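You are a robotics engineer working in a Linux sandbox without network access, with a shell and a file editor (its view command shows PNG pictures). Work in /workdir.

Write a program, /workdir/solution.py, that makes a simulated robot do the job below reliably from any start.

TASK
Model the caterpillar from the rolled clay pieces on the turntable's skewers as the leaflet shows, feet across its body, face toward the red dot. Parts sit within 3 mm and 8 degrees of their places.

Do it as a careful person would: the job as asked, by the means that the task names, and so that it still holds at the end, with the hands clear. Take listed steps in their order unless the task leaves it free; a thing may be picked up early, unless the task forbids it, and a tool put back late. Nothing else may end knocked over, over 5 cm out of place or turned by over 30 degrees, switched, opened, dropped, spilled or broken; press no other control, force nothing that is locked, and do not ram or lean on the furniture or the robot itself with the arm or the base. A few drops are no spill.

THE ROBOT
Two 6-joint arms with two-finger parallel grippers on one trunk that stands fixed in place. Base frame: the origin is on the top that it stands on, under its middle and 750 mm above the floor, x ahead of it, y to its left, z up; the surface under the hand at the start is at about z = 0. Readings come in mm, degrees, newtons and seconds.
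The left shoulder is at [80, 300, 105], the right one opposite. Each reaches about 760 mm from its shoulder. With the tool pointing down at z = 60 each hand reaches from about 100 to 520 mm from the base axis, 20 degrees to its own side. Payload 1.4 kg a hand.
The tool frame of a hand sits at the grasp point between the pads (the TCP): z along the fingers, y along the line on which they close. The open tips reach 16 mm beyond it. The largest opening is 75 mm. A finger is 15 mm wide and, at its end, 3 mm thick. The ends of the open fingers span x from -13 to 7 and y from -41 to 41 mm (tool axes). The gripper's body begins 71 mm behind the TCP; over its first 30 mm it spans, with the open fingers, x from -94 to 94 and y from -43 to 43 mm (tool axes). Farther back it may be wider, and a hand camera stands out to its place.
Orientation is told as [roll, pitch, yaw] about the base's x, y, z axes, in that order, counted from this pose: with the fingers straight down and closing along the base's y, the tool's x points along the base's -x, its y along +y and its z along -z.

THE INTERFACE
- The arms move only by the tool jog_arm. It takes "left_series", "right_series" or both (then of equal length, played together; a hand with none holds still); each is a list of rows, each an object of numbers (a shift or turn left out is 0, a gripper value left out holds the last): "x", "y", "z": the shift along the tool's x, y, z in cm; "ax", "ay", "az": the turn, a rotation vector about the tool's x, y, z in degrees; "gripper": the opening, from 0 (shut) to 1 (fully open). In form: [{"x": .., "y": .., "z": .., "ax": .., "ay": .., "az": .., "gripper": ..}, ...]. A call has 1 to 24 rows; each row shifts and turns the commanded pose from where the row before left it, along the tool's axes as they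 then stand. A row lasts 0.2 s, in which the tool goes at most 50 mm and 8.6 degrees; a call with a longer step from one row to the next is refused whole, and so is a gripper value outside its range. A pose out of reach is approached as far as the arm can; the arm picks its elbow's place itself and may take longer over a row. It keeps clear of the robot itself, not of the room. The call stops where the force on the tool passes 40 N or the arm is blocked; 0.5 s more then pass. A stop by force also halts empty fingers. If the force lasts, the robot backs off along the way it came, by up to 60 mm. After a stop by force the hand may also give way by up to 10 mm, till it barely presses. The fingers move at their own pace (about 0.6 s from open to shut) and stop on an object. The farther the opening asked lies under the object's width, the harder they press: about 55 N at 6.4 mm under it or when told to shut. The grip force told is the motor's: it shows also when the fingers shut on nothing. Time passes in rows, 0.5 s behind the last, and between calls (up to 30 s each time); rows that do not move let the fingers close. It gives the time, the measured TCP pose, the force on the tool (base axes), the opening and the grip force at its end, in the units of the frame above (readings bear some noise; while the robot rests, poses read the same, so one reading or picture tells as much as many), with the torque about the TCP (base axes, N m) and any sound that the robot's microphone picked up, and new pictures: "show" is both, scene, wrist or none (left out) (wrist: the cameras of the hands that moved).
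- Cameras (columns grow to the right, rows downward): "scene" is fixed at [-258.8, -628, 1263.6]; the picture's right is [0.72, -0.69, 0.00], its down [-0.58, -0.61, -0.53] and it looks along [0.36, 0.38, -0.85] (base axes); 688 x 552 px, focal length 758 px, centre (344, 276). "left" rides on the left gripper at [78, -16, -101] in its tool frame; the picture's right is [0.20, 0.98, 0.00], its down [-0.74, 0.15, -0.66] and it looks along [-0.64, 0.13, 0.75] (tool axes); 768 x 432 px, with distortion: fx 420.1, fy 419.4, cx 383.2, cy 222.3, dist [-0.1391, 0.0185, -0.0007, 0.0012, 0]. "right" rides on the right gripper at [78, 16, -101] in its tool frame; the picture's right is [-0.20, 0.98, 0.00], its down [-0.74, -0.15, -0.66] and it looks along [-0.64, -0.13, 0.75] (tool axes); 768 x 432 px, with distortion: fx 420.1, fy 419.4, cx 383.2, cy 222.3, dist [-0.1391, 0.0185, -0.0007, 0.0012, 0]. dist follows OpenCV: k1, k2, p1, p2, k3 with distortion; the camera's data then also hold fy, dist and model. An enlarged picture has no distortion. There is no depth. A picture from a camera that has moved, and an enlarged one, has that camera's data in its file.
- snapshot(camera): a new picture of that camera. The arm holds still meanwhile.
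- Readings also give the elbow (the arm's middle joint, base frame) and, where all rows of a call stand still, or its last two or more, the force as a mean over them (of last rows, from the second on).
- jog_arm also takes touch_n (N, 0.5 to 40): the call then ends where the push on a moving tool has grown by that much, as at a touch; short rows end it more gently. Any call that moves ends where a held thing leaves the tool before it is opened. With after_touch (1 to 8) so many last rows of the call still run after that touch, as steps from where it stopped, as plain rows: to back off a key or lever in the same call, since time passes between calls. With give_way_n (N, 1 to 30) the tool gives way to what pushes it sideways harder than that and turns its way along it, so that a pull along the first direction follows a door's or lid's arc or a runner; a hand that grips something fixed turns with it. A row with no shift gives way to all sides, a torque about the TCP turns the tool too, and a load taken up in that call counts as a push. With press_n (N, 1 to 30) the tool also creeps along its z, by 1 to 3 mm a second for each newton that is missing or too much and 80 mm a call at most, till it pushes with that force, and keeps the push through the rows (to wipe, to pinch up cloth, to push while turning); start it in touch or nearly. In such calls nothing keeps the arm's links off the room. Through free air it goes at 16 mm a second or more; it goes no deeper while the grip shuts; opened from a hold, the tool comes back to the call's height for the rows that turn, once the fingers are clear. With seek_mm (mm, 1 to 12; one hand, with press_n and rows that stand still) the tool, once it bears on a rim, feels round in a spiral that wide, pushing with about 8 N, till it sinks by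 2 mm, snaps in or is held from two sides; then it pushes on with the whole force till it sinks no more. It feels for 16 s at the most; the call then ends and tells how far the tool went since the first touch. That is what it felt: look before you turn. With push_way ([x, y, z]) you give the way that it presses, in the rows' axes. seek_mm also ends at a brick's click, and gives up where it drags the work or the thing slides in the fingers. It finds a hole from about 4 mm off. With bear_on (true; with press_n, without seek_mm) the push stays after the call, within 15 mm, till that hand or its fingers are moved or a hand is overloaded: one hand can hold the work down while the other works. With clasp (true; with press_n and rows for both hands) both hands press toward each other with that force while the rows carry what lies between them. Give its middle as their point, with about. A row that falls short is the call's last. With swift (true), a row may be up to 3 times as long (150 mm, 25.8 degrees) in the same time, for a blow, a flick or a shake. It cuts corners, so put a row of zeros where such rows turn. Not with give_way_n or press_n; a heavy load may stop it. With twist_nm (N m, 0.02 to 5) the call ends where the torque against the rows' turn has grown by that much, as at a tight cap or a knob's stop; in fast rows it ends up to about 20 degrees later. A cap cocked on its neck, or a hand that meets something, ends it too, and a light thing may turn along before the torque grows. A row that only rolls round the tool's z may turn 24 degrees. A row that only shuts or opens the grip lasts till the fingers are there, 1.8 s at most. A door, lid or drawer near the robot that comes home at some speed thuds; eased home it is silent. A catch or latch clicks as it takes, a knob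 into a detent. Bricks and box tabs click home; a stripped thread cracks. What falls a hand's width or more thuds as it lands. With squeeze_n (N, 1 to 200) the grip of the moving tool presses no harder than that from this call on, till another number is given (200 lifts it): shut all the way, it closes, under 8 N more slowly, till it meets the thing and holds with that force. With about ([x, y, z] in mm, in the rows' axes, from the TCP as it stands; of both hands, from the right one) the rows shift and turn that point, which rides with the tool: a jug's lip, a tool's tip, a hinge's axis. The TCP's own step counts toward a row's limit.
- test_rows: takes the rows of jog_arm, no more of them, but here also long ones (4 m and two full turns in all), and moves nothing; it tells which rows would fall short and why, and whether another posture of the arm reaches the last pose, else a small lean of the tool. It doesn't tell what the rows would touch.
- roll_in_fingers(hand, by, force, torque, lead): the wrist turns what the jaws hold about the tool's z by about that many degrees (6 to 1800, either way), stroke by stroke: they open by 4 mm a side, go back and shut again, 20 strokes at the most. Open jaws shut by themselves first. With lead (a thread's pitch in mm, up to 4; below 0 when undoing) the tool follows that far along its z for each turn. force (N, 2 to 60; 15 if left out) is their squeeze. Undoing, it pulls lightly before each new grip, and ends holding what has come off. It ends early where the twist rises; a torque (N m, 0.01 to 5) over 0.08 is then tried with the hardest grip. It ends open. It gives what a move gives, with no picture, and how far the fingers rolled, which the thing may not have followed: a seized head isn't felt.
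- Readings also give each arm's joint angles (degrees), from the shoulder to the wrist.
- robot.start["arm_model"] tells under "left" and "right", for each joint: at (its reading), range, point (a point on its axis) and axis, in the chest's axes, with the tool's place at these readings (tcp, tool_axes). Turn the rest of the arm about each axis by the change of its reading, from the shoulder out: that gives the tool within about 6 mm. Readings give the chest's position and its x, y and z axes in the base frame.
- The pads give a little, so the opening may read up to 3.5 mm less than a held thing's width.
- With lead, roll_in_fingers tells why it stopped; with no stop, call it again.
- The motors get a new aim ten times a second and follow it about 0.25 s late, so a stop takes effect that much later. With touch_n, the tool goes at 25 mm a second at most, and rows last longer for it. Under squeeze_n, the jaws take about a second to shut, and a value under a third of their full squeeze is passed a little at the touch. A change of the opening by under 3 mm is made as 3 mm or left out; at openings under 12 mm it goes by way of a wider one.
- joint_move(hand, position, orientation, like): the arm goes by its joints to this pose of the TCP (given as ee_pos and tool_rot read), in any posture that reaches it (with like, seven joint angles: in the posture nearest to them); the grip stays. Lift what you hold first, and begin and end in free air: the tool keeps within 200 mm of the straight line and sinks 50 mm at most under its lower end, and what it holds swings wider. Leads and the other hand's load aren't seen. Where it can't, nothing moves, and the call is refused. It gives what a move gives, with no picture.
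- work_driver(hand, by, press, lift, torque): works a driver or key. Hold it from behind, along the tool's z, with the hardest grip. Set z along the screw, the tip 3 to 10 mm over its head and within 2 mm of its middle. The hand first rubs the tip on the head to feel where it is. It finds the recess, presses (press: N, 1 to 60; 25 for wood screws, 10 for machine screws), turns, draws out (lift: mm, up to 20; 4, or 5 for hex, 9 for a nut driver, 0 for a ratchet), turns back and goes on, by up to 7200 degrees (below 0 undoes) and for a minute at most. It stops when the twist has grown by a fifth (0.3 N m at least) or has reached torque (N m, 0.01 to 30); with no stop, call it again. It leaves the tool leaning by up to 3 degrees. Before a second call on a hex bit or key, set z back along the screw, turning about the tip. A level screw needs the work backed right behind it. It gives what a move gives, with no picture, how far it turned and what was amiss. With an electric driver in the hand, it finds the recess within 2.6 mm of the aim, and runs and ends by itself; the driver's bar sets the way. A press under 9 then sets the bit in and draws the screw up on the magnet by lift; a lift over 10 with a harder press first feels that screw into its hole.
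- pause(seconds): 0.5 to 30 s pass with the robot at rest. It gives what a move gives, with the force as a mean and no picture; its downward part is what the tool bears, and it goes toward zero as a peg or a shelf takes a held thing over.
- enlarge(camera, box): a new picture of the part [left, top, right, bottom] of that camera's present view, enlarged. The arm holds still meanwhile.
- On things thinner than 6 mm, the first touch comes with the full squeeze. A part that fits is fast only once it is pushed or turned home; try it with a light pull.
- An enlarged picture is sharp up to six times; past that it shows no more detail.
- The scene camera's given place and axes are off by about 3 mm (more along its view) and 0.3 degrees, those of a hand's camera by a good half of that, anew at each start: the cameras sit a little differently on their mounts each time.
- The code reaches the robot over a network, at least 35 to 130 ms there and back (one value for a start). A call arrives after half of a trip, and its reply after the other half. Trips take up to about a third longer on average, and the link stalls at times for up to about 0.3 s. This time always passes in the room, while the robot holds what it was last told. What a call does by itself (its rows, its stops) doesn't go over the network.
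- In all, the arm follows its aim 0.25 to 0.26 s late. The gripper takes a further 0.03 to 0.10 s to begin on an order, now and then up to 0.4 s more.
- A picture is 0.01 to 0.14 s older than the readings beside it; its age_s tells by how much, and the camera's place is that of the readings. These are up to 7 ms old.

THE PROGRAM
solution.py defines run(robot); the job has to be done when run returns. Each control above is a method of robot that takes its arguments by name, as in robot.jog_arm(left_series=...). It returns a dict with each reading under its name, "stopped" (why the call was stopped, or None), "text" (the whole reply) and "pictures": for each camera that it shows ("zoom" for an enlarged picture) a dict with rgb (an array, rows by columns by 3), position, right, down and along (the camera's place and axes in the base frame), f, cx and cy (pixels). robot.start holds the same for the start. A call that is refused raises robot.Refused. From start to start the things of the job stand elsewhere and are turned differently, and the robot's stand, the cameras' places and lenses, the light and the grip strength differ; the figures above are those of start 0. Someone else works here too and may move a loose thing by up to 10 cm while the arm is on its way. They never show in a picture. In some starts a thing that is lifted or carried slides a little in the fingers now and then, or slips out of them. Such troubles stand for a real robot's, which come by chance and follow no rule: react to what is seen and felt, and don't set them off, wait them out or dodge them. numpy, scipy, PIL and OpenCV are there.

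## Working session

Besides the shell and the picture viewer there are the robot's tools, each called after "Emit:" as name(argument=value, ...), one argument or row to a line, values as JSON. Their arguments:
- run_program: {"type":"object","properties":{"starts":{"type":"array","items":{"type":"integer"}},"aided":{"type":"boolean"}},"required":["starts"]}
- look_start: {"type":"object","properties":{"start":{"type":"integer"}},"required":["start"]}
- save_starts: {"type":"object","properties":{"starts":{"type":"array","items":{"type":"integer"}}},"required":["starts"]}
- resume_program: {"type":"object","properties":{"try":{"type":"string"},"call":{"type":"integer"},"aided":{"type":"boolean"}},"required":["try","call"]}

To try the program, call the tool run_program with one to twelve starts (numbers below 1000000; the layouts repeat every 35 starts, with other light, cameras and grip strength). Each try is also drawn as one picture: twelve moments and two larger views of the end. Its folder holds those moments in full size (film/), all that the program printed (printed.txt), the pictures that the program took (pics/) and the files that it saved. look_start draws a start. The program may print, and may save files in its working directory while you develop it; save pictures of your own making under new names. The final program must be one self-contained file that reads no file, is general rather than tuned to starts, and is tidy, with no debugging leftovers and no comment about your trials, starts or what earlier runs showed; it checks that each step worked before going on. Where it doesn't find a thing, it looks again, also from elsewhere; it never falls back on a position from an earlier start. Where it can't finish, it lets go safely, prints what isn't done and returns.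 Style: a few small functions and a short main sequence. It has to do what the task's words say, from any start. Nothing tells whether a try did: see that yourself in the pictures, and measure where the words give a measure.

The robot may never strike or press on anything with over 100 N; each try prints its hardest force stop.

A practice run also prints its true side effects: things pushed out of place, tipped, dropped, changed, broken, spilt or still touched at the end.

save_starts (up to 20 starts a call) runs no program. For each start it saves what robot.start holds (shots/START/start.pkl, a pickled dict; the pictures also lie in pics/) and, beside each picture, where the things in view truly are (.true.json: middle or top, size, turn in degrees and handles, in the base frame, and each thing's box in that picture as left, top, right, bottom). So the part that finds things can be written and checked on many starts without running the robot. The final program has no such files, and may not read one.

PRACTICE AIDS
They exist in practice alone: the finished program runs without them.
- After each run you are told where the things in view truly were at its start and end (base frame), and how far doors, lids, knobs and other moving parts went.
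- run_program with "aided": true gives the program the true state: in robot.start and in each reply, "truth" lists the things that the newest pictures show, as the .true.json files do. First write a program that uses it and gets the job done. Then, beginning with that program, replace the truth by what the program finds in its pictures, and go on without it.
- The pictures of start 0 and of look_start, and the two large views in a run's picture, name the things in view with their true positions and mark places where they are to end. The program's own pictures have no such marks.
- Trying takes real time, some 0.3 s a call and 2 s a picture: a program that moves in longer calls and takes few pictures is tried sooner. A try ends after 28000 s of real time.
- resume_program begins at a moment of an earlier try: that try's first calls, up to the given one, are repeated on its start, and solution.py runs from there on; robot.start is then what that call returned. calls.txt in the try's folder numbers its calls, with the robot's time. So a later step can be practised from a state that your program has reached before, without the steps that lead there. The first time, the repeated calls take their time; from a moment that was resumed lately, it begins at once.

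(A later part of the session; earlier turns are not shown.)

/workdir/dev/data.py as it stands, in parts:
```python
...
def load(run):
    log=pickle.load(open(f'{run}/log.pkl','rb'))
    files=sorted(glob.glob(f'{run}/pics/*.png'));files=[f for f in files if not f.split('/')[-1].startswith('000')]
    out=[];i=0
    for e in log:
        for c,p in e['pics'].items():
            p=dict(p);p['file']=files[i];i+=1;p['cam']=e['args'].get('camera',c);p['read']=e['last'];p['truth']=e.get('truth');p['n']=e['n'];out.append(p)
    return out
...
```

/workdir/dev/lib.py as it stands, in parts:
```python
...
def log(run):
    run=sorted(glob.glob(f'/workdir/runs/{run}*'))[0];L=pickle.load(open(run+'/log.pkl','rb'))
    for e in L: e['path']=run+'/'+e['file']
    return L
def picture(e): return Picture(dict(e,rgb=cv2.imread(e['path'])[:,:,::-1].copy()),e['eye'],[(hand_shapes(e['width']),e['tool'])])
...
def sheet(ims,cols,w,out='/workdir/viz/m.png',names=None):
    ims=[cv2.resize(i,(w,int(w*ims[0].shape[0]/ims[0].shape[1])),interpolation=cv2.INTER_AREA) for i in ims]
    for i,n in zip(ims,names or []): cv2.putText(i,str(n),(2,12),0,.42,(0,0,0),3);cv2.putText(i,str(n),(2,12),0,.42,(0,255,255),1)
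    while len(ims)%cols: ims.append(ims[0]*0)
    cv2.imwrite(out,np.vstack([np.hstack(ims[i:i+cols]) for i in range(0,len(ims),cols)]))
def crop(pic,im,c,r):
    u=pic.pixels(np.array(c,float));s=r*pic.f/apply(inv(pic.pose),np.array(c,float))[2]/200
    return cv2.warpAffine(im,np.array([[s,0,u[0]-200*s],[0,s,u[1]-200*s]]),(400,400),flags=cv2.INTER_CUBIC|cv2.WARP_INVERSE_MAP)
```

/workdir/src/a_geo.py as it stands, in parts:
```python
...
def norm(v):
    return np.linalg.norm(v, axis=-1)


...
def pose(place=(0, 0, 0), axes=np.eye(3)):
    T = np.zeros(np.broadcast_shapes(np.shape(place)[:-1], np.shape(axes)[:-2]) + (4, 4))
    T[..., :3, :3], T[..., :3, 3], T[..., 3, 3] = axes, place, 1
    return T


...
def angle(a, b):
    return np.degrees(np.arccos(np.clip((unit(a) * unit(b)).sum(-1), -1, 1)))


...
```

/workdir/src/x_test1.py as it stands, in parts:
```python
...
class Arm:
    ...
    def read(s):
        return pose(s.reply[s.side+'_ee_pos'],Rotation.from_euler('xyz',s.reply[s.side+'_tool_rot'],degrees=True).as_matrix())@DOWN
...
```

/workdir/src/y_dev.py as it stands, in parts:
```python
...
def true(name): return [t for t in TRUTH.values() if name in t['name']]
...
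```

```bash
cd /workdir; cat src/a_geo.py src/b_vision.py
```

```text
import cv2
import numpy as np
from scipy.spatial import ConvexHull
from scipy.spatial.transform import Rotation

# ---------------------------------------------------------------- geometry
# Lengths are mm and angles degrees; a pose is a 4 x 4 matrix, or a stack of them.

X, Y, Z = np.eye(3)


def norm(v):
    return np.linalg.norm(v, axis=-1)


def unit(v):
    return v / (norm(v)[..., None] + 1e-12)


def pose(place=(0, 0, 0), axes=np.eye(3)):
    T = np.zeros(np.broadcast_shapes(np.shape(place)[:-1], np.shape(axes)[:-2]) + (4, 4))
    T[..., :3, :3], T[..., :3, 3], T[..., 3, 3] = axes, place, 1
    return T


def twist(v):
    """The pose for a shift and a rotation vector, six numbers."""
    v = np.asarray(v, float)
    axes = Rotation.from_rotvec(np.radians(v[..., 3:]).reshape(-1, 3)).as_matrix()
    return pose(v[..., :3], axes.reshape(v.shape[:-1] + (3, 3)))


def untwist(T):
    turns = Rotation.from_matrix(T[..., :3, :3].reshape(-1, 3, 3)).as_rotvec(degrees=True)
    return np.concatenate([T[..., :3, 3], turns.reshape(T.shape[:-2] + (3,))], -1)


def turn(axis, by):
    return twist(np.multiply.outer(by, np.r_[0, 0, 0, axis]))


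def inv(T):
    axes = T[..., :3, :3].swapaxes(-1, -2)
    return pose(-(axes @ T[..., :3, 3:])[..., 0], axes)


def apply(T, points):
    points = np.asarray(points, float)
    moved = np.atleast_2d(points) @ T[..., :3, :3].swapaxes(-1, -2) + T[..., None, :3, 3]
    return moved[..., 0, :] if points.ndim == 1 else moved


def grid(*ranges):
    return np.stack(np.meshgrid(*ranges, indexing='ij'), -1).reshape(-1, len(ranges))


def angle(a, b):
    return np.degrees(np.arccos(np.clip((unit(a) * unit(b)).sum(-1), -1, 1)))


def gap(A, B):
    """Distance and angle between two poses."""
    v = untwist(inv(A) @ B)
    return norm(v[..., :3]), norm(v[..., 3:])


# ---------------------------------------------------------------- kinematics

DOWN = turn(Y, 180)
TOOL = DOWN @ pose([44, 0, 166.4])
BASES = {'left': pose([60, 300, 105]), 'right': pose([60, -300, 105])}
LINKS = [((0, 0, 0), Z, 0), ((20, 0, 0), Y, 0), ((0, 0, 264), Y, 90),
         ((245, 0, 60), Y, 90), ((0, 0, -74), X, 0), ((0, 0, 0), Z, 0)]
LOWEST = np.array([-148, -88, 2, -88, -88, -118])
HIGHEST = np.array([148, 118, 175, 88, 88, 118])


def link_poses(base, q):
    poses = []
    for i, (offset, axis, zero) in enumerate(LINKS):
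        base = base @ pose(offset) @ turn(axis, q[..., i] - zero)
        poses.append(base)
    return poses


def forward(base, q):
    return link_poses(base, q)[-1] @ TOOL


def backward(base, T):
    """The joint angles for tool poses; out of reach, the elbow lies beyond its limit."""
    wrist = inv(base) @ T @ inv(TOOL)
    x, y, z = np.moveaxis(wrist[..., :3, 3], -1, 0)
    yaw = np.degrees(np.arctan2(y, x))
    wrist = turn(Z, -yaw) @ wrist
    side = -np.degrees(np.arcsin(np.clip(wrist[..., 1, 2], -1, 1)))
    pitch = np.arctan2(wrist[..., 0, 2], wrist[..., 2, 2])
    out, up = np.hypot(x, y) - 20 + 74 * np.sin(pitch), z + 74 * np.cos(pitch)
    bend = np.arccos(np.clip((out ** 2 + up ** 2 - 264 ** 2 - 252.24 ** 2) / (2 * 264 * 252.24), -1, 1))
    shoulder = np.degrees(np.arctan2(out, up) - np.arctan2(252.24 * np.sin(bend), 264 + 252.24 * np.cos(bend)))
    elbow = np.where(bend > 0.2, np.degrees(bend) + 13.76, -90)
    wrist = turn(X, -side) @ turn(Y, -np.degrees(pitch)) @ wrist
    roll = np.degrees(np.arctan2(wrist[..., 1, 0], wrist[..., 0, 0]))
    return np.stack([yaw, shoulder, elbow, np.degrees(pitch) + 180 - shoulder - elbow, side, roll], -1)


def joint_room(q):
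    return np.minimum(q - LOWEST, HIGHEST - q).min(-1)


def gravity_torques(q):
    links = link_poses(pose(), q)
    masses = [(1, 1.3, (0, 0, 132)), (2, 1.0, (122, 0, 30)), (4, 0.45, (0, 0, 0)), (5, 1.0, (0, 0, -50))]
    return np.stack([
        sum((np.cross(apply(links[k], at) - links[j][..., :3, 3], -9.81e-3 * kg * Z)
             * (links[j][..., :3, :3] @ LINKS[j][1])).sum(-1) for k, kg, at in masses if k >= j)
        for j in range(6)], -1)


# ---------------------------------------------------------------- fitting models to pictures

def lathe(profile, at=(0, 0, 0), count=48):
    """The points of (radius, height) rings round the z axis."""
    a = np.arange(count) * 2 * np.pi / count
    return np.vstack([np.c_[r * np.cos(a), r * np.sin(a), np.full(count, z)] for r, z in profile]) + at


def oval(radius, half_height, floor=-np.inf):
    return [(radius * np.cos(a), max(floor, half_height * np.sin(a)))
            for a in np.linspace(-np.pi / 2, np.pi / 2, 33)]


BEARINGS = np.vstack([lathe([(np.cos(a), np.sin(a)) for a in np.radians([-60, -30, 0, 30, 60])], count=16), Z, -Z])


class Shape:
    """A convex solid, or a flat mark that shows only from the side it is facing."""

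    def __init__(self, points, samples=40, facing=None):
        self.points, self.samples, self.facing = np.asarray(points, float), samples, facing
        self.faces = BEARINGS
        if facing is None and len(points) <= 64:
            self.faces = unit(np.unique(ConvexHull(points).equations[:, :3].round(4), axis=0))
        self.extent = (self.points @ self.faces.T).max(0)

    def hides(self, eye, points, margin=0):
        along = (points - eye) @ self.faces.T + 1e-9
        t = (self.extent + margin - self.faces @ eye) / along
        return np.where(along < 0, t, 0).max(1) < np.where(along > 0, t, 1).min(1).clip(max=1)

    def distance(self, points):
        """A lower bound of the distance from the solid."""
        away = norm(points - points.clip(self.points.min(0), self.points.max(0)))
        near = away < 70
        beyond = (points[near] @ self.faces.T - self.extent).max(-1)
        away[near] = np.where(beyond > 0, np.maximum(away[near], beyond), beyond)
        return away


class Picture:
    def __init__(self, shot, place, blockers=()):
        self.rgb, self.pose, self.blockers = shot['rgb'], place, list(blockers)
        self.f, self.centre = shot['f'], np.array([shot['cx'], shot['cy']])
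        self.lab = cv2.cvtColor(cv2.GaussianBlur(np.float32(self.rgb) / 255, (0, 0), 0.8), cv2.COLOR_RGB2Lab)

    def pixels(self, points):
        seen = apply(inv(self.pose), points)
        return seen[..., :2] / np.maximum(seen[..., 2:], 1) * self.f + self.centre

    def rays(self, pixels):
        flat = (pixels - self.centre) / self.f
        return unit(np.concatenate([flat, np.ones_like(flat[..., :1])], -1)) @ self.pose[:3, :3].T

    def shows(self, points):
        pixels = self.pixels(points)
        shown = ((pixels > 3) & (pixels < np.array(self.rgb.shape[1::-1]) - 4)).all(-1)
        for shapes, T in self.blockers:
            for shape in shapes:
                shown &= ~shape.hides(apply(inv(T), self.pose[:3, 3]), apply(inv(T), points), 1)
        return shown

    def colours(self, pixels):
        return cv2.remap(self.lab, np.float32(pixels), None, cv2.INTER_CUBIC, borderMode=cv2.BORDER_REPLICATE)

    def contrast(self, pixels, normals, reach):
        """The change of colour along short lines through the pixels."""
        steps = np.arange(-reach - 1, reach + 1.1, 0.5)
        colours = self.colours(pixels[:, None] + normals[:, None] * steps[:, None])
        return steps[2:-2], norm(colours[:, 4:] - colours[:, :-4])


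def outline(picture, shapes, T):
    """Visible points on the model's contours, their outward normals in the picture and their shapes' numbers."""
    eye, rows = apply(inv(T), picture.pose[:3, 3]), [np.zeros((0, 6))]
    for i, shape in enumerate(shapes):
        if shape.facing is not None and unit(eye - shape.points.mean(0)) @ shape.facing < 0.2:
            continue
        pixels = picture.pixels(apply(T, shape.points))
        hull = cv2.convexHull(np.float32(pixels), returnPoints=False)[:, 0]
        hull = np.r_[hull, hull[0]]
        sides = np.diff(pixels[hull], axis=0)
        way = np.r_[0, np.cumsum(norm(sides) + 1e-9)]
        at = (np.arange(shape.samples) + 0.5) * way[-1] / shape.samples
        points = np.transpose([np.interp(at, way, c) for c in shape.points[hull].T])
        normals = unit(sides)[np.searchsorted(way, at) - 1][:, ::-1] * [1, -1]
        shown = picture.shows(apply(T, points))
        for other in shapes:
            if other is not shape and other.facing is None:
                shown &= ~other.hides(eye, points, 0 if shape.facing is None else -1.5)
        rows.append(np.c_[points, normals, np.full(len(at), i)][shown])
    rows = np.vstack(rows)
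    return rows[:, :3], rows[:, 3:5], rows[:, 5].astype(int)


def nearest_edges(picture, pixels, normals, reach):
    steps, change = picture.contrast(pixels, normals, reach)
    before, middle, after = change[:, :-2], change[:, 1:-1], change[:, 2:]
    peaks = middle * ((middle >= before) & (middle > after))
    best = np.arange(len(pixels)), np.argmax(peaks / (peaks + 12) * np.exp(-(steps[1:-1] / reach) ** 2), 1)
    fine = 0.25 * (before - after)[best] / np.minimum((before + after - 2 * middle)[best], -1e-6)
    return pixels + normals * (steps[1:-1][best[1]] + fine.clip(-0.5, 0.5))[:, None], peaks[best]


def slide(picture, shapes, T, reach):
    """Shift the model across the view, by up to so many pixels, to where it best meets edges."""
    points, normals, _ = outline(picture, shapes, T)
    if len(points) < 10:
        return T
    steps, change = picture.contrast(picture.pixels(apply(T, points)), normals, reach * 1.5)
    shifts = grid(*[np.arange(-reach, reach + 1)] * 2)
    index = np.rint((shifts @ normals.T - steps[0]) * 2).astype(int).clip(0, len(steps) - 1)
    best = shifts[np.argmax((change / (change + 10))[np.arange(len(points)), index].sum(1))]
    depth = apply(inv(picture.pose) @ T, points.mean(0))[2]
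    return pose(picture.pose[:3, :2] @ best * depth / picture.f) @ T


class Fit:
    """The pose at which a model's contours lie on the edges of some pictures, near a first guess."""

    def __init__(self, pictures, shapes, guess, spread, reaches=(12, 8, 5, 3, 3)):
        self.pose, prior = guess, np.diag(1 / np.repeat(spread, 6 // len(spread)) ** 2.0)
        self.certainty, self.hits, self.numbers = prior, np.zeros(0, bool), np.zeros(0, int)
        for reach in reaches:
            contours = [(picture, *outline(picture, shapes, self.pose)) for picture in pictures]
            matches = [(picture, points, normals, numbers,
                        *nearest_edges(picture, picture.pixels(apply(self.pose, points)), normals, reach))
                       for picture, points, normals, numbers in contours if len(points)]
            for scale in reach / np.arange(3, 7) if matches else ():
                slopes, misses, strength, self.numbers = map(np.concatenate, zip(*[self.misses(*m) for m in matches]))
                weights = strength / (strength + 6) / (1 + (misses / scale) ** 2) ** 2 / (2 * scale) ** 2
                self.certainty = slopes.T @ (slopes * weights[:, None]) + prior
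                pull = slopes.T @ (weights * misses) - prior @ untwist(inv(guess) @ self.pose)
                self.pose = self.pose @ twist(np.linalg.solve(self.certainty, pull))
                self.hits = (abs(misses) < reach / 3) & (strength > 3)
        self.quality = self.hits.sum() / max(len(self.hits), 25)

    def misses(self, picture, points, normals, numbers, edges, strength):
        relative = inv(picture.pose) @ self.pose
        seen = apply(relative, points)
        flat = seen[:, :2] / seen[:, 2:]
        slopes = np.c_[normals, -(normals * flat).sum(1)] * picture.f / seen[:, 2:] @ relative[:3, :3]
        return (np.c_[slopes, np.radians(np.cross(points, slopes))],
                ((edges - flat * picture.f - picture.centre) * normals).sum(1), strength, numbers)
```

```bash
cd /workdir; cat src/c_models.py src/d_arm.py
```

```text
# ---------------------------------------------------------------- the things
# Shapes serve for seeing them; beads, rows of (x, y, z, radius), for keeping clear of them.

def chain(start, end, radius, count):
    return np.c_[np.linspace(start, end, count), np.full(count, radius)]


def carry(T, beads):
    moved = apply(T, beads[:, :3])
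    return np.concatenate([moved, np.broadcast_to(beads[:, 3:], moved.shape[:-1] + (1,))], -1)


def ring(radius, at, facing, samples=20):
    return Shape(lathe([(radius, 0)], at), samples, facing)


FINGER = np.array([(16, -5, 3), (-12, -29, 7), (-33, -46, 14), (-62, -94, 22)])  # z, back edge's x, thickness
HAND_BEADS = np.vstack([chain((-44, 0, -100), (-44, 0, -200), 34, 4), chain((-10, 0, -122), (60, 0, -114), 16, 4),
                        chain((88, -17, -110), (88, 17, -110), 20, 2), chain((-85, -25, -100), (-85, 25, -100), 16, 3)])


def hand_shapes(width):
    sections = [grid([back, 7], [width / 2, width / 2 + thick], [z]) for z, back, thick in FINGER]
    fingers = [Shape(np.vstack(pair) * [1, side, 1]) for pair in zip(sections, sections[1:]) for side in (1, -1)]
    return fingers + [Shape(grid([-94, 9], np.array([-1, 1]) * max(56, width / 2 + 25), [-62, -95]))]


def hand_corners(width):
    z = np.array([16, 11, 5, -3, -12, -33, -62, -95])
    backs, thicks = (np.interp(-z, -FINGER[:, 0], FINGER[:, i]) for i in (1, 2))
    return np.vstack([grid([back, (back + 7) / 2, 7], np.outer([1, -1], [width / 2, width / 2 + thick]).ravel(), [h], [0])
                      for h, back, thick in zip(z, backs, thicks)])


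BOARD_TOP, TURNTABLE_TOP = 10, 46
SKEWERS = np.array([(-58.1, -3.7, 92.5), (-7.8, 6.3, 67.3), (37.4, 2.2, 60.9), (75.5, -8.0, 54.9)])
TURNTABLE = [Shape(lathe([(112, 0)], count=360), 150, Z), ring(7.9, (0, -92.5, 0.2), Z),
             *[Shape(lathe([(2.35, 0), (2.35, h - 3), (1, h)], (x, y, 0), 24), 70) for x, y, h in SKEWERS]]
TURNTABLE_SOLID = Shape(lathe([(115, 0), (115, -36)], count=16))
SKEWER_BEADS = np.vstack([chain((x, y, 2), (x, y, h - 2), 2.6, int(h / 5)) for x, y, h in SKEWERS])
BOARD_SOLID = Shape(grid([-160, 160], [-400, 400], [0, BOARD_TOP]))
LEAFLET_SOLID = Shape(np.vstack([grid([0, 193], [-210, 210], [0]), grid([147], [-210, 210], [265])]))
MAST_SOLIDS = [Shape(lathe([(52, 0), (52, 60)], count=16)),
               Shape(np.vstack([lathe([(32, 60)], count=12), lathe([(32, 600)], (-100, 0, 0), 12)]))]


class Kind:
    """A sort of part. Its origin is where the fingers pinch it, and its z axis runs up the hole."""

    def __init__(self, name, width, foot, shapes, beads, tip_room):
        self.name, self.width, self.foot, self.shapes = name, width, foot, shapes
        self.beads = np.array(beads, float)
        self.radius = (norm(self.beads[:, :3]) + self.beads[:, 3]).max()
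        self.pinch = np.array([max(1.5, 7 - tip_room), 0, 16 - tip_room])


def ball(name, radius, half_height, tip_room=8):
    return Kind(name, 2 * radius, half_height, [Shape(lathe(oval(radius, half_height)), 60)], [(0, 0, 0, radius)], tip_room)


GREY, RED, CREAM, BROWN = ball('grey ball', 25, 24), ball('red ball', 23, 22), ball('cream ball', 20, 18.5), ball('brown ball', 17, 15.5)
HEAD = ball('head', 25, 25)
BOBBLE = ball('bobble', 10.5, 8.5, 4.5)
COLLAR = Kind('collar', 40, 5.5, [Shape(lathe(oval(20, 5.5)), 60)], np.c_[lathe([(14.5, 0)], count=12), np.full(12, 5.5)], 3)
FEET = Kind('feet', 20, 8.5, [], [(0, 0, -2, 11), (0, 18, -2, 8.5), (0, -18, -2, 8.5)], 4.5)
FEELER = Kind('feeler', 16.5, 37.5, [], np.vstack([[(0, 0, 0, 8.3)], chain((0, 0, -10), (0, 0, -35), 2.5, 6)]), 4.5)


class Part:
    def __init__(self, kind, place, examined=False):
        self.kind, self.pose, self.examined = kind, place, examined

    def beads(self):
        return carry(self.pose, self.kind.beads if self.examined else np.array([[0, 0, 0, self.kind.radius]]))


# ---------------------------------------------------------------- the arms

class Trouble(Exception):
    """A step did not work out; looking again and another attempt may help."""


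# How far the readings may be off: the arm's base, its joints' zeros, their sag per N m, the camera's mount.
DOUBTS = np.r_[30, 30, 1.5, 0.5, 0.7, 5, 0.6, 0.6, 2, 2, 2, 0.02, 0.1, 0.3, 0.6, 5, 1.7, 1.7, 1.7, 0.17, 0.17, 0.17]
PLAY = np.array([0.6, 0.6, 0.4, 0.1, 0.1, 0.15])
CLEAR_RAY = unit(np.array([0, -0.27, 1]))  # the part of a hand camera's view that lies clear of the fingers


def camera_pose(shot):
    return pose(shot['position'], np.transpose([shot['right'], shot['down'], shot['along']]))


class Arm:
    """One arm, moved in true poses: it learns from the turntable's looks how its readings are off."""

    def __init__(self, robot, side):
        self.robot, self.side, self.reply = robot, side, robot.start
        self.lens = robot.start['pictures'][side]
        self.given_mount = inv(self.reading()) @ camera_pose(self.lens)
        self.errors, self.doubt = np.zeros(len(DOUBTS)), np.diag(DOUBTS ** 2)
        self.load = None

    def reading(self):
        axes = Rotation.from_euler('xyz', self.reply[self.side + '_tool_rot'], degrees=True).as_matrix()
        return pose(self.reply[self.side + '_ee_pos'], axes) @ DOWN

    def width(self):
        return self.reply[self.side + '_gripper_width']

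    def base(self):
        return BASES[self.side] @ twist(self.errors[..., :6])

    def mount(self):
        return self.given_mount @ twist(self.errors[..., 16:])

    def joint_errors(self, q):
        return np.insert(self.errors[..., 6:11] + self.errors[..., 11:16] * gravity_torques(q)[1:], 0, 0, -1)

    def joints(self):
        q = backward(BASES[self.side], self.reading())
        return q + self.joint_errors(q)

    def tool(self):
        return forward(self.base(), self.joints())

    def eye(self):
        return self.tool() @ self.mount()

    def room(self, q):
        return joint_room(q - np.r_[0, self.errors[6:11]])

    def learn(self, fit, truth):
        """A Kalman step from a thing that was seen at fit.pose and stands at truth."""
        seen, start, count = inv(self.eye()) @ fit.pose, self.errors, len(DOUBTS)
        noise = np.linalg.inv(fit.certainty) + np.diag(PLAY ** 2)
        for _ in range(3):
            errors = self.errors
            self.errors = errors + np.vstack([np.zeros(count), np.eye(count) * 1e-3])
            misses = untwist(inv(truth) @ self.eye() @ seen)
            slopes = (misses[1:] - misses[0]).T / 1e-3
            miss = misses[0] + slopes @ (start - errors)
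            spread = slopes @ self.doubt @ slopes.T + noise
            gain = self.doubt @ slopes.T @ np.linalg.inv(spread)
            self.errors = start - gain @ miss
        self.doubt = self.doubt - gain @ slopes @ self.doubt
        return np.sqrt(miss @ np.linalg.solve(spread, miss))

    def jog(self, rows, **options):
        self.reply = self.robot.jog_arm(**{self.side + '_series': rows}, **options)
        if self.reply['stopped']:
            raise Trouble(f"the {self.side} arm stopped: {self.reply['stopped']}")

    def follow(self, path, step=35, **options):
        """Go through true joint angles that begin at the present ones."""
        poses = forward(BASES[self.side], np.array([q - self.joint_errors(q - self.joint_errors(q)) for q in path]))
        poses[0] = self.reading()
        steps = untwist(inv(poses[:-1]) @ poses[1:])
        time = np.r_[0, np.cumsum(np.maximum(norm(steps[:, :3]) / step, norm(steps[:, 3:]) / 7) + 1e-9)]
        index, share = np.divmod(np.interp(np.linspace(0, time[-1], int(time[-1]) + 2), time, range(len(poses))), 1)
        index = index.astype(int)
        poses = poses[index] @ twist(np.vstack([steps, np.zeros(6)])[index] * share[:, None])
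        rows = [dict(zip(('x', 'y', 'z', 'ax', 'ay', 'az'), (row / [10, 10, 10, 1, 1, 1]).tolist()))
                for row in untwist(inv(poses[:-1]) @ poses[1:])]
        for first in range(0, len(rows), 24):
            self.jog(rows[first:first + 24], **options)

    def straight(self, goal, within=np.inf, step=15, **options):
        """Go in a straight line, then take up what the soft joints leave of the way."""
        for attempt in range(6):
            start = self.tool()
            way = untwist(inv(start) @ goal)
            if attempt and norm(way[:3]) < within:
                return
            path = backward(self.base(), start @ twist(np.linspace(0, way, 2 + int(norm(way[:3]) / 10))))
            if self.room(path[-1]) < -2:
                raise Trouble(f'the {self.side} arm cannot reach there')
            self.follow(path, step, **options)

    def grip(self, width):
        self.jog([{'gripper': float(np.clip(width / 75, 0, 1))}], squeeze_n=5)

    def look(self, point=None, radius=40):
        """A picture of the whole view, or one enlarged to show so many mm round a point."""
        size = np.array(self.lens['rgb'].shape[1::-1])
        middle = half = size / 2
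        if point is not None:
            seen = apply(inv(self.eye()), point)
            flat = seen[:2] / seen[2]
            middle = flat * np.polyval([*self.lens['dist'][1::-1], 1], flat @ flat) * self.lens['f']
            half = half * np.clip(radius * self.lens['f'] / seen[2] / half[1], 1 / 6, 1)
            middle = np.clip(middle + [self.lens['cx'], self.lens['cy']], half, size - half)
        box = np.r_[middle - half, middle + half].round().astype(int).tolist()
        shot = self.robot.enlarge(camera=self.side, box=box)['pictures']['zoom']
        return Picture(shot, self.eye(), [(hand_shapes(self.width()), self.tool())])
```

```bash
cd /workdir; cat src/e_room.py src/y_dev.py src/x_collect.py dev/lib.py; cat /tmp/d.py
```

```text
# ---------------------------------------------------------------- what stands where, and moving among it

TURNS = np.arange(0, 360, 15)
SLANTS = np.arange(-45, 46, 15)
PITCHES = np.arange(-180, 180, 10)
ATTITUDES = turn(Z, TURNS)[:, None, None] @ turn(X, SLANTS)[:, None] @ turn(Y, PITCHES) @ DOWN


def arm_beads(links):
    return np.concatenate([carry(links[2], chain((40, 0, 50), (245, 0, 60), 42, 5)),
                           carry(links[3], chain((0, 0, -74), (85, 0, -74), 36, 3))], -2)


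def shoulder_beads(links):
    return np.concatenate([carry(links[0], chain((0, 0, -80), (10, 0, 0), 56, 3)),
                           carry(links[1], chain((0, 0, 60), (0, 0, 240), 40, 5))], -2)


def bead_gaps(a, b):
    return (norm(a[..., :, None, :3] - b[..., None, :, :3]) - a[..., :, None, 3] - b[..., None, :, 3]).min((-1, -2))


class Room:
    def __init__(self, robot):
        self.robot, self.arms = robot, [Arm(robot, side) for side in BASES]
        self.turntable = self.board = self.leaflet = None
        self.loose, self.built = [], []
        self.dice = np.random.default_rng(0)

    def solids(self):
        mast = pose(np.mean([arm.base()[:3, 3] for arm in self.arms], 0) - [60, 0, 105])
        standing = [(TURNTABLE_SOLID, self.turntable), (BOARD_SOLID, self.board), (LEAFLET_SOLID, self.leaflet)]
        return [(solid, T) for solid, T in standing if T is not None] + [(solid, mast) for solid in MAST_SOLIDS]

    def beads(self, arm, but):
        other = self.arms[arm is self.arms[0]]
        links = link_poses(other.base(), other.joints())
        beads = [arm_beads(links), shoulder_beads(links), carry(other.tool(), HAND_BEADS)]
        beads += [part.beads() for part in self.loose if part is not but]
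        if self.turntable is not None:
            beads += [carry(self.turntable, b) for b in [SKEWER_BEADS] + [p.beads() for p in self.built if p is not but]]
        return np.vstack(beads)

    def clearances(self, arm, q, width, but=None, load=None):
        """For each posture, the room left toward the large solids and toward the small things."""
        links = link_poses(arm.base(), q)
        tools, beads = links[-1] @ TOOL, self.beads(arm, but)
        hand = carry(tools, HAND_BEADS if load is None else np.vstack([HAND_BEADS, load.beads()]))
        limbs = np.concatenate([hand, arm_beads(links)], 1)
        points = np.concatenate([limbs, carry(tools, hand_corners(width))], 1)
        large = np.min([points[..., 2]] + [solid.distance(apply(inv(T), points[..., :3])) for solid, T in self.solids()], 0)
        large = np.minimum((large - points[..., 3]).min(1), bead_gaps(hand, shoulder_beads(links)) - 10)
        seen = apply(inv(tools), beads[:, :3])
        small = (np.min([shape.distance(seen) for shape in hand_shapes(width)], 0) - beads[:, 3]).min(1)
        return large, np.minimum(small, bead_gaps(limbs, beads))

    def costs(self, arm, tools, width, wanted, but=None, load=None):
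        """How awkward the tool poses are: infinite out of reach or where anything is touched."""
        q = backward(arm.base(), tools)
        room = arm.room(q)
        costs, fine = np.full(room.shape, np.inf), (room > 2) & (tools[..., 2, 2] < -0.2)
        if fine.any():
            left = np.array(self.clearances(arm, q[fine], width, but, load)) / np.reshape(wanted, (-1, 1))
            tight = np.where(left > 0.1, 10 * (1 - left.clip(max=1)) ** 2, np.inf).sum(0)
            costs[fine] = tight + (1 - room[fine].clip(max=12) / 12) ** 2 * 3 + (1 - q[fine, 2].clip(max=50) / 50) * 6
        return costs

    def travel(self, arm, goal):
        """Go to joint angles by a short way that keeps well clear."""
        start, count = arm.joints(), 120
        shares = self.dice.uniform([0, 0.6], [0.4, 1], (count, 2))[..., None]
        lifts = self.dice.uniform([-8, -45, -30, -15, 0, 0], [8, 0, 20, 15, 0, 0], (count, 2, 6))
        vias = start + (goal - start) * shares + lifts * np.linspace(0, 1.2, count)[:, None, None]
        vias = vias.clip(np.minimum(LOWEST + 6, np.minimum(start, goal)), np.maximum(HIGHEST - 6, np.maximum(start, goal)))
        paths = np.concatenate([np.linspace(start, vias[:, 0], 10, False), np.linspace(vias[:, 0], vias[:, 1], 24, False),
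                                np.linspace(vias[:, 1], goal, 10)]).swapaxes(0, 1)
        for paths in (paths[:1], paths):
            left = np.min(self.clearances(arm, paths.reshape(-1, 6), arm.width(), load=arm.load), 0).reshape(len(paths), -1)
            if left.min() > 45:
                break
        tools = forward(arm.base(), paths)
        lengths = np.add(*gap(tools[:, :-1], tools[:, 1:]))
        best = np.argmin((lengths * (1 + 60 * (1 - left[:, 1:].clip(max=45) / 45) ** 3)).sum(1) + 3000 * (left[:, 1:].min(1) < 3))
        if left[best].min() < min(0, left[best, 0] - 1):
            raise Trouble(f'no free way for the {arm.side} arm')
        arm.follow(paths[best])

    def viewpoints(self, arm, point, distance, direction=Z):
        """Joint angles that show a point from that far, with their costs; best seen from the direction."""
        tools = ATTITUDES[:, :, abs(PITCHES) <= 60].reshape(-1, 4, 4)
        eyes = tools @ arm.mount()
        rays = eyes[:, :3, :3] @ CLEAR_RAY
        tools = pose(point - distance * rays - eyes[:, :3, 3]) @ tools
        q = backward(arm.base(), tools)
        costs = self.costs(arm, tools, arm.width(), 45, load=arm.load)
        return q, costs + (angle(-rays, direction) / 13) ** 2 + abs(q - arm.joints()).max(1) / 60

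    def view(self, arm, point, distances, direction=Z):
        options = [self.viewpoints(arm, point, distance, direction) for distance in distances]
        q, costs = np.vstack([q for q, _ in options]), np.concatenate([c + i for i, (_, c) in enumerate(options)])
        if np.isinf(costs.min()):
            raise Trouble(f'no view of {point.round()} for the {arm.side} arm')
        self.travel(arm, q[costs.argmin()])

import pickle,time
np.set_printoptions(precision=2,suppress=True,linewidth=200)
LOG=[];TRUTH={};TAG=['']
class Spy:
    def __init__(s,robot): s.robot=robot;s.start=robot.start;s.calls=0;s.note(robot.start)
    def note(s,r):
        s.truth=r.get('truth')
        for t in s.truth or []:
            k=min((k for k in TRUTH if k[0]==t['name']),key=lambda k:norm(np.subtract(TRUTH[k]['centre'],t['centre'])),default=None)
            if k is None or (norm(np.subtract(TRUTH[k]['centre'],t['centre']))>12 and any(w in t['name'] for w in ('feet','bobble','feeler'))): k=(t['name'],len(TRUTH))
            TRUTH[k]=t
    def __getattr__(s,name):
        def call(**k):
            r=getattr(s.robot,name)(**k);s.note(r);s.calls+=1;s.t=r.get('t',getattr(s,'t',0));return r
        return call
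_look=Arm.look
def look(arm,point=None,radius=40):
    pic=_look(arm,point,radius);n=len(LOG);f=f'v{n:03d}_{TAG[0]}.png'
    LOG.append(dict(file=f,tag=TAG[0],f=pic.f,cx=pic.centre[0],cy=pic.centre[1],eye=pic.pose,tool=arm.tool(),width=arm.width(),side=arm.side,truth=arm.robot.truth,reading=arm.reading(),point=point,errors=arm.errors,given_mount=arm.given_mount,call=arm.robot.calls))
    cv2.imwrite(f,pic.rgb[:,:,::-1]);pickle.dump(LOG,open('log.pkl','wb'))
    return pic
Arm.look=look
NAMES={'pair of clay feet':FEET,'grey clay ball':GREY,'red clay ball':RED,'cream clay ball':CREAM,'brown clay ball':BROWN,'yellow clay bobble':BOBBLE,'blue clay collar':COLLAR,'green clay head':HEAD,'red clay feeler':FEELER}
def true(name): return [t for t in TRUTH.values() if name in t['name']]
def true_furniture(room):
    t=true('turntable')[0];room.turntable=pose([*t['centre'][:2],46])@turn(Z,t['yaw'])
    b=true('board');room.board=pose([*b[0]['centre'][:2],0])@turn(Z,b[0]['yaw']+90) if b else pose([t['centre'][0]-20,t['centre'][1],0])
    if room.leaflet is None: room.leaflet=room.board@pose([168,-20,0])
def overlook(arm,yaw):
    s=1 if arm.side=='left' else -1
    return np.array([yaw*s,0,65,84,-30*s,110*s],float)
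def calibrate(room,arm):
    options=[room.viewpoints(arm,room.turntable[:3,3]+[0,0,20],d) for d in (270,340,410)]
    q=np.vstack([q for q,c in options]);c=np.concatenate([c+i*.7 for i,(q,c) in enumerate(options)])
    q,c=q[c<c.min()+7],c[c<c.min()+7]
    chosen=[q[c.argmin()]]
    for i in range(7):
        d=np.min([norm((q-k)*[1,1,1,1.5,1.2,.6]) for k in chosen],0)
        chosen.append(q[np.argmax(d-4*c)])
    while chosen:
        k=chosen.pop(np.argmin([abs(k-arm.joints()).max() for k in chosen]));room.travel(arm,k)
        TAG[0]='cal';pic=arm.look()
        fit=Fit([pic],TURNTABLE,slide(pic,TURNTABLE,room.turntable,45),[20,6])
        print('cal',round(fit.quality,2),untwist(inv(room.turntable)@fit.pose),arm.learn(fit,room.turntable).round(1) if fit.quality>.65 else None)
    print(arm.errors,np.sqrt(np.diag(arm.doubt)))
def run(robot):
    robot=Spy(robot);room=Room(robot);true_furniture(room)
    room.dice=np.random.default_rng(int(abs(room.arms[0].reading()[0,3])*100))
    for arm in room.arms:
        room.travel(arm,overlook(arm,70))
    shot=robot.snapshot(camera='scene')['pictures']['scene'];pickle.dump(shot,open('scene.pkl','wb'))
    for arm in room.arms:
        room.travel(arm,overlook(arm,-20));TAG[0]='raw';arm.look();true_furniture(room)
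        calibrate(room,arm)
        for yaw in (-70,-35,0,35,70):
            room.travel(arm,overlook(arm,yaw));TAG[0]='survey';arm.look()
    true_furniture(room);print(time.process_time(),robot.t)
    room.loose=[Part(NAMES[t['name']],pose(t['centre'])) for t in TRUTH.values() if t['name'] in NAMES]
    for arm in room.arms:
        s=1 if arm.side=='left' else -1
        for part in sorted([p for p in room.loose if (p.pose[1,3]-room.turntable[1,3]/2)*s>0],key=lambda p:p.pose[1,3]*s):
            c=part.pose[:3,3];name=part.kind.name.split()[0]
            try:
                room.view(arm,c,(200,250,320));TAG[0]='wide_'+name;arm.look();TAG[0]='top_'+name;arm.look(c,part.kind.radius+8)
                if (room.dice.random()<.6 or name in('head','collar')):
                    room.view(arm,c,(170,220),apply(turn(Z,room.dice.uniform(0,360)),[1,0,.35]));TAG[0]='side_'+name;arm.look(c,part.kind.radius+8)
            except Trouble as e: print(name,e)
        room.travel(arm,overlook(arm,70))
    pickle.dump(list(TRUTH.values()),open('truth.pkl','wb'))
    print(time.process_time(),robot.t)
import pickle,time,glob,json,os,sys
for _f in sorted(glob.glob('/workdir/src/[a-w]_*.py')): exec(compile(open(_f).read(),_f,'exec'))
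np.set_printoptions(precision=2,suppress=True,linewidth=200)
def log(run):
    run=sorted(glob.glob(f'/workdir/runs/{run}*'))[0];L=pickle.load(open(run+'/log.pkl','rb'))
    for e in L: e['path']=run+'/'+e['file']
    return L
def picture(e): return Picture(dict(e,rgb=cv2.imread(e['path'])[:,:,::-1].copy()),e['eye'],[(hand_shapes(e['width']),e['tool'])])
def fake(n):
    class R: start=pickle.load(open(f'/workdir/shots/{n}/start.pkl','rb'))
    return Room(R)
def draw(pic,shapes,T,im=None,col=(0,255,0),k=1):
    im=cv2.resize(pic.rgb[:,:,::-1],None,fx=k,fy=k,interpolation=cv2.INTER_CUBIC) if im is None else im
    P=outline(pic,shapes,T)[0]
    for u in pic.pixels(apply(T,P)): cv2.circle(im,tuple(map(int,((u+.5)*k-.5)*16)),18,col,-1,cv2.LINE_AA,4)
    return im
def sheet(ims,cols,w,out='/workdir/viz/m.png',names=None):
    ims=[cv2.resize(i,(w,int(w*ims[0].shape[0]/ims[0].shape[1])),interpolation=cv2.INTER_AREA) for i in ims]
    for i,n in zip(ims,names or []): cv2.putText(i,str(n),(2,12),0,.42,(0,0,0),3);cv2.putText(i,str(n),(2,12),0,.42,(0,255,255),1)
    while len(ims)%cols: ims.append(ims[0]*0)
    cv2.imwrite(out,np.vstack([np.hstack(ims[i:i+cols]) for i in range(0,len(ims),cols)]))
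def crop(pic,im,c,r):
    u=pic.pixels(np.array(c,float));s=r*pic.f/apply(inv(pic.pose),np.array(c,float))[2]/200
    return cv2.warpAffine(im,np.array([[s,0,u[0]-200*s],[0,s,u[1]-200*s]]),(400,400),flags=cv2.INTER_CUBIC|cv2.WARP_INVERSE_MAP)
exec(open('/workdir/dev/lib.py').read())
K={'feet':(8.8,7,(0,-.04)),'grey':(24.7,24,(.07,.13)),'red clay ball':(22.7,22,(.56,.29)),'cream':(19.6,18.5,(.03,.13)),'brown':(16.6,15.5,(.34,.23)),'bobble':(10.2,9,(.22,.92)),'collar':(19,6,(-.53,-.18)),'head':(24.7,25,(-.12,.52)),'feeler':(8,8,(.85,.1))}
def sample(img,px):
    flat=np.float32(px).reshape(-1,2);n=len(flat);flat=np.resize(flat,(n//4096+1,4096,2))
    return cv2.remap(img,flat,None,cv2.INTER_LINEAR,borderMode=cv2.BORDER_REPLICATE).reshape(-1,img.shape[2])[:n].reshape(*px.shape[:-1],img.shape[2])
def detect(pic,k,floor):
    r,h,tint=K[k]
    C=floor+[0,0,h]
    tints=-np.diff(np.log(cv2.GaussianBlur(np.float32(pic.rgb),(0,0),1.5)+3),axis=-1)
    C=C[norm(sample(tints,pic.pixels(C))-tint)<.33]
    ray=unit(C-pic.pose[:3,3]);u=unit(np.cross(ray,[1e-3,0,1]));v=np.cross(ray,u)
    if k=='collar': v=v*np.hypot(ray[:,2],.4*norm(ray[:,:2]))[:,None]
    a=np.arange(20)*np.pi/10;p=pic.pixels(C)
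    du,dv=pic.pixels(C+u)-p,pic.pixels(C+v)-p
    d=du[:,None]*np.cos(a)[:,None]+dv[:,None]*np.sin(a)[:,None]
    core,inner,outer=[sample(pic.lab,p[:,None]+d*x) for x in (r*.55,r-1.8,r+2)]
    c=norm(inner-outer);spread=norm(inner-np.median(core,1)[:,None]+0)
    s=np.sort(c/(c+6),1)[:,:12].mean(1)
    t=np.sort(norm(sample(tints,p[:,None]+d*(r*.65))-tint),1)[:,16]
    s=s-np.maximum(t-.17,0)*2
    out=[]
    while len(s) and s.max()>.25 and len(out)<12:
        i=s.argmax();out.append((s[i],C[i],t[i],np.median(sample(tints,p[i]+d[i]*r*.65),0),np.median(core[i,:,0])));s[norm(C-C[i])<r*1.3]=0
    return out
def furniture(run,L):
    T=pickle.load(open(os.path.dirname(L[0]['path'])+'/truth.pkl','rb'))
    t=[t for t in T if 'turntable' in t['name']][0];TT=pose([*t['centre'][:2],46])@turn(Z,t['yaw'])
    b=[t for t in T if 'board' in t['name']];B=pose([*b[0]['centre'][:2],0])@turn(Z,b[0]['yaw']+90) if b else pose([t['centre'][0]-20,t['centre'][1],0])
    return TT,B,B@pose([168,-20,0])
if __name__=='__main__':
  res={k:([],[]) for k in K};bad=[];names=[]
  for run in ('012','013_start3','013_start9','013_start14','013_start39'):
    L=log(run);TT,B,LF=furniture(run,L)
    for e in L:
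        if e['tag']!='survey' and not('wide' in e['tag'] and L.index(e)%3==0): continue
        pic=picture(e);pic.blockers+=[([TURNTABLE_SOLID],TT),([LEAFLET_SOLID],LF),(MAST_SOLIDS,pose())]
        t0=time.time()
        F=grid(np.arange(30,720,2.),np.arange(-740,700,2.),[5.]);F=F[norm(F-pic.pose[:3,3])<750]
        px=pic.pixels(F);F=F[((px>5)&(px<[763,430])).all(1)];F=F[pic.shows(F+[0,0,8])]
        for k in K:
            T=[np.array(t['centre'],float) for t in e['truth'] if k in t['name']];found=detect(pic,k,F);lim=30 if k in('feet','feeler') else 14
            for c in T:
                if norm(c-pic.pose[:3,3])<700 and pic.shows(c+lathe([(max(K[k][0],lim),0)],count=8)).all():
                    f=max([f for f in found if norm(f[1]-c)<lim],key=lambda f:f[0],default=(0,c,0,[0,0],0));res[k][0].append(f)
                    if f[0]<.5: bad.append(crop(pic,pic.rgb[:,:,::-1].copy(),c,50));names.append(f'MISS {k} {f[0]:.2f}')
            for f in found:
                if all(norm(f[1]-c)>max(lim,K[k][0]*1.6) for c in T):
                    res[k][1].append(f)
                    if f[0]>.5: bad.append(crop(pic,pic.rgb[:,:,::-1].copy(),f[1],50));names.append(f'FP {k} {f[0]:.2f}')
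    print(time.time()-t0)
  for k,(a,b) in res.items(): print(k,len(a),np.sort([f[0] for f in a])[:6],np.median([f[0] for f in a]).round(2),'FP',len(b),np.sort([f[0] for f in b])[::-1][:6],np.median([f[3] for f in a],0))
  print(len(bad));idx=np.argsort(names);idx=idx[::max(1,len(idx)//84+1)];sheet([bad[i] for i in idx],12,140,names=[names[i] for i in idx])
```

View /workdir/start0/pics/000_scene.png

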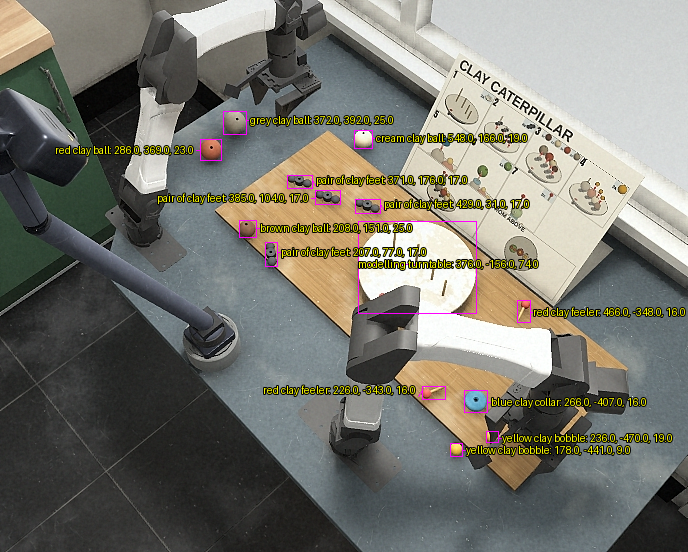

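```bash
cd /workdir; ls viz runs/013_start3 runs/011_start17 | head -200; cat start0/pics/000_scene.json | head -40; python3 -c "
import json
t=json.load(open('shots/0/pics/000_scene.true.json'))
print(t if isinstance(t,dict) else '\n'.join(map(str,t)))"; nproc; free -g
```

```text
runs/011_start17:
calls.txt
film
film.png
log.pkl
pics
printed.txt
solution.py
v000_cal.png
v001_far.png
v002_pre.png
v003_at.png
v004_shut.png
v005_held.png
v006_hover.png
v007_hover2.png
v008_down16.png
v009_down24.png
v010_down32.png
v011_seat.png
v012_open.png
v013_after.png
v014_far.png
v015_pre.png
v016_at.png
v017_shut.png
v018_held.png
v019_hover.png
v020_hover2.png
v021_down16.png
v022_down24.png
v023_down32.png
v024_seat.png
v025_open.png
v026_after.png
v027_far.png
v028_pre.png
v029_at.png
v030_shut.png
v031_held.png
v032_hover.png
v033_hover2.png
v034_down16.png
v035_down24.png
v036_down32.png
v037_seat.png
v038_open.png
v039_after.png
v040_far.png
v041_pre.png
v042_at.png
v043_shut.png
v044_held.png
v045_hover.png
v046_hover2.png
v047_down16.png
v048_down24.png
v049_down32.png
v050_seat.png
v051_open.png
v052_after.png

runs/013_start3:
calls.txt
film
film.png
log.pkl
pics
printed.txt
scene.pkl
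solution.py
truth.pkl
v000_raw.png
v001_cal.png
v002_cal.png
v003_cal.png
v004_cal.png
v005_cal.png
v006_cal.png
v007_cal.png
v008_cal.png
v009_survey.png
v010_survey.png
v011_survey.png
v012_survey.png
v013_survey.png
v014_raw.png
v015_cal.png
v016_cal.png
v017_cal.png
v018_cal.png
v019_cal.png
v020_cal.png
v021_cal.png
v022_cal.png
v023_survey.png
v024_survey.png
v025_survey.png
v026_survey.png
v027_survey.png
v028_wide_feet.png
v029_top_feet.png
v030_wide_cream.png
v031_top_cream.png
v032_wide_brown.png
v033_top_brown.png
v034_wide_feet.png
v035_top_feet.png
v036_side_feet.png
v037_wide_feet.png
v038_top_feet.png
v039_wide_red.png
v040_top_red.png
v041_side_red.png
v042_wide_feet.png
v043_top_feet.png
v044_side_feet.png
v045_wide_grey.png
v046_top_grey.png
v047_wide_collar.png
v048_top_collar.png
v049_side_collar.png
v050_wide_bobble.png
v051_top_bobble.png
v052_wide_head.png
v053_top_head.png
v054_side_head.png
v055_wide_bobble.png
v056_top_bobble.png
v057_side_bobble.png
v058_wide_feeler.png
v059_top_feeler.png
v060_side_feeler.png
v061_wide_bobble.png
v062_top_bobble.png
v063_side_bobble.png
v064_wide_feeler.png
v065_top_feeler.png
v066_side_feeler.png

viz:
m.png
m2.png
starts0.png
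starts1.png
starts2.png
{"position": [-258.8, -628.0, 1263.6], "right": [0.7248, -0.689, 0.0], "down": [-0.5845, -0.6148, -0.5296], "along": [0.3649, 0.3838, -0.8482], "f": 758.3, "cx": 344.0, "cy": 276.0, "age_s": 0.068}{'time_s': 0.0, 'things': [{'name': 'modelling turntable', 'centre': [376.0, -156.0, 74.0], 'size': [224.0, 224.0, 128.0], 'yaw': -90.0, 'tilt': 0, 'foot_top_z': [10.0, 138.0], 'box': [358, 221, 476, 313]}, {'name': 'pair of clay feet', 'centre': [429.0, 31.0, 17.0], 'size': [20.0, 53.0, 13.0], 'yaw': -159.0, 'tilt': 0, 'foot_top_z': [10.0, 23.0], 'box': [355, 199, 380, 213]}, {'name': 'grey clay ball', 'centre': [372.0, 392.0, 25.0], 'size': [50.0, 50.0, 48.0], 'yaw': 41.0, 'tilt': 32, 'foot_top_z': [-14.0, 64.0], 'box': [223, 111, 246, 134]}, {'name': 'pair of clay feet', 'centre': [385.0, 104.0, 17.0], 'size': [20.0, 53.0, 13.0], 'yaw': 25.0, 'tilt': 0, 'foot_top_z': [10.0, 23.0], 'box': [315, 190, 340, 204]}, {'name': 'red clay ball', 'centre': [286.0, 369.0, 23.0], 'size': [46.0, 46.0, 44.0], 'yaw': 157.0, 'tilt': 34, 'foot_top_z': [-10.0, 56.0], 'box': [200, 139, 221, 160]}, {'name': 'yellow clay bobble', 'centre': [441.0, -490.0, 19.0], 'size': [21.0, 21.0, 18.0], 'yaw': 150.0, 'tilt': 0, 'foot_top_z': [10.0, 28.0]}, {'name': 'pair of clay feet', 'centre': [371.0, 176.0, 17.0], 'size': [20.0, 53.0, 13.0], 'yaw': -155.0, 'tilt': 0, 'foot_top_z': [10.0, 23.0], 'box': [287, 175, 312, 188]}, {'name': 'cream clay ball', 'centre': [548.0, 166.0, 19.0], 'size': [40.0, 40.0, 37.0], 'yaw': -101.0, 'tilt': 0, 'foot_top_z': [0.0, 37.0], 'box': [354, 130, 372, 148]}, {'name': 'yellow clay bobble', 'centre': [178.0, -441.0, 9.0], 'size': [21.0, 21.0, 18.0], 'yaw': 116.0, 'tilt': 0, 'foot_top_z': [0.0, 18.0], 'box': [450, 443, 462, 456]}, {'name': 'pair of clay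 feet', 'centre': [207.0, 77.0, 17.0], 'size': [20.0, 53.0, 13.0], 'yaw': 146.0, 'tilt': 0, 'foot_top_z': [10.0, 23.0], 'box': [265, 242, 277, 266]}, {'name': 'brown clay ball', 'centre': [208.0, 151.0, 25.0], 'size': [34.0, 34.0, 31.0], 'yaw': 69.0, 'tilt': 0, 'foot_top_z': [10.0, 41.0], 'box': [239, 220, 256, 237]}, {'name': 'yellow clay bobble', 'centre': [236.0, -470.0, 19.0], 'size': [21.0, 21.0, 18.0], 'yaw': -48.0, 'tilt': 0, 'foot_top_z': [10.0, 28.0], 'box': [486, 431, 498, 442]}, {'name': 'blue clay collar', 'centre': [266.0, -407.0, 16.0], 'size': [40.0, 40.0, 11.0], 'yaw': 81.0, 'tilt': 0, 'foot_top_z': [10.0, 21.0], 'box': [464, 390, 487, 412]}, {'name': 'green clay head', 'centre': [321.0, -477.0, 35.0], 'size': [51.0, 49.0, 50.0], 'yaw': -97.0, 'tilt': 0, 'foot_top_z': [10.0, 60.0]}, {'name': 'red clay feeler', 'centre': [466.0, -348.0, 16.0], 'size': [17.0, 16.0, 46.0], 'yaw': 107.0, 'tilt': 81, 'foot_top_z': [4.0, 27.0], 'box': [517, 300, 530, 322]}, {'name': 'red clay feeler', 'centre': [226.0, -343.0, 16.0], 'size': [17.0, 16.0, 46.0], 'yaw': 73.0, 'tilt': 81, 'foot_top_z': [4.0, 27.0], 'box': [422, 386, 445, 399]}]}
2
               total        used        free      shared  buff/cache   available
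Mem:               3           0           3           0           0           3
Swap:              0           0           0
```

```bash
cd /workdir; cat > /tmp/s1.py <<'E'
exec(open('/workdir/dev/lib.py').read())
import sys
k=sys.argv[1];w=int(sys.argv[2]);cols=int(sys.argv[3]);pre=sys.argv[4] if len(sys.argv)>4 else ''
ims=[];names=[]
for run in ('012','013_start3','013_start9','013_start14','013_start39'):
    for i,e in enumerate(log(run)):
        if e['tag'].endswith(k) and not e['tag'].startswith('wide') and e['tag'].startswith(pre):
            pic=picture(e);c=np.array(e['point']);t=min(e['truth'],key=lambda t:norm(t['centre']-c))
            r={'feet':34,'feeler':34,'head':32,'bobble':15,'collar':26}.get(k,30)
            ims.append(crop(pic,pic.rgb[:,:,::-1].copy(),c,r));names.append(f"{run[-2:]}:{i} t{t['tilt']} v{angle(pic.pose[:3,3]-c,Z):.0f} f{pic.f/norm(pic.pose[:3,3]-c):.1f}")
print(len(ims));sheet(ims,cols,w,names=names)
E
python3 /tmp/s1.py feet 250 6
```

```text
30
```

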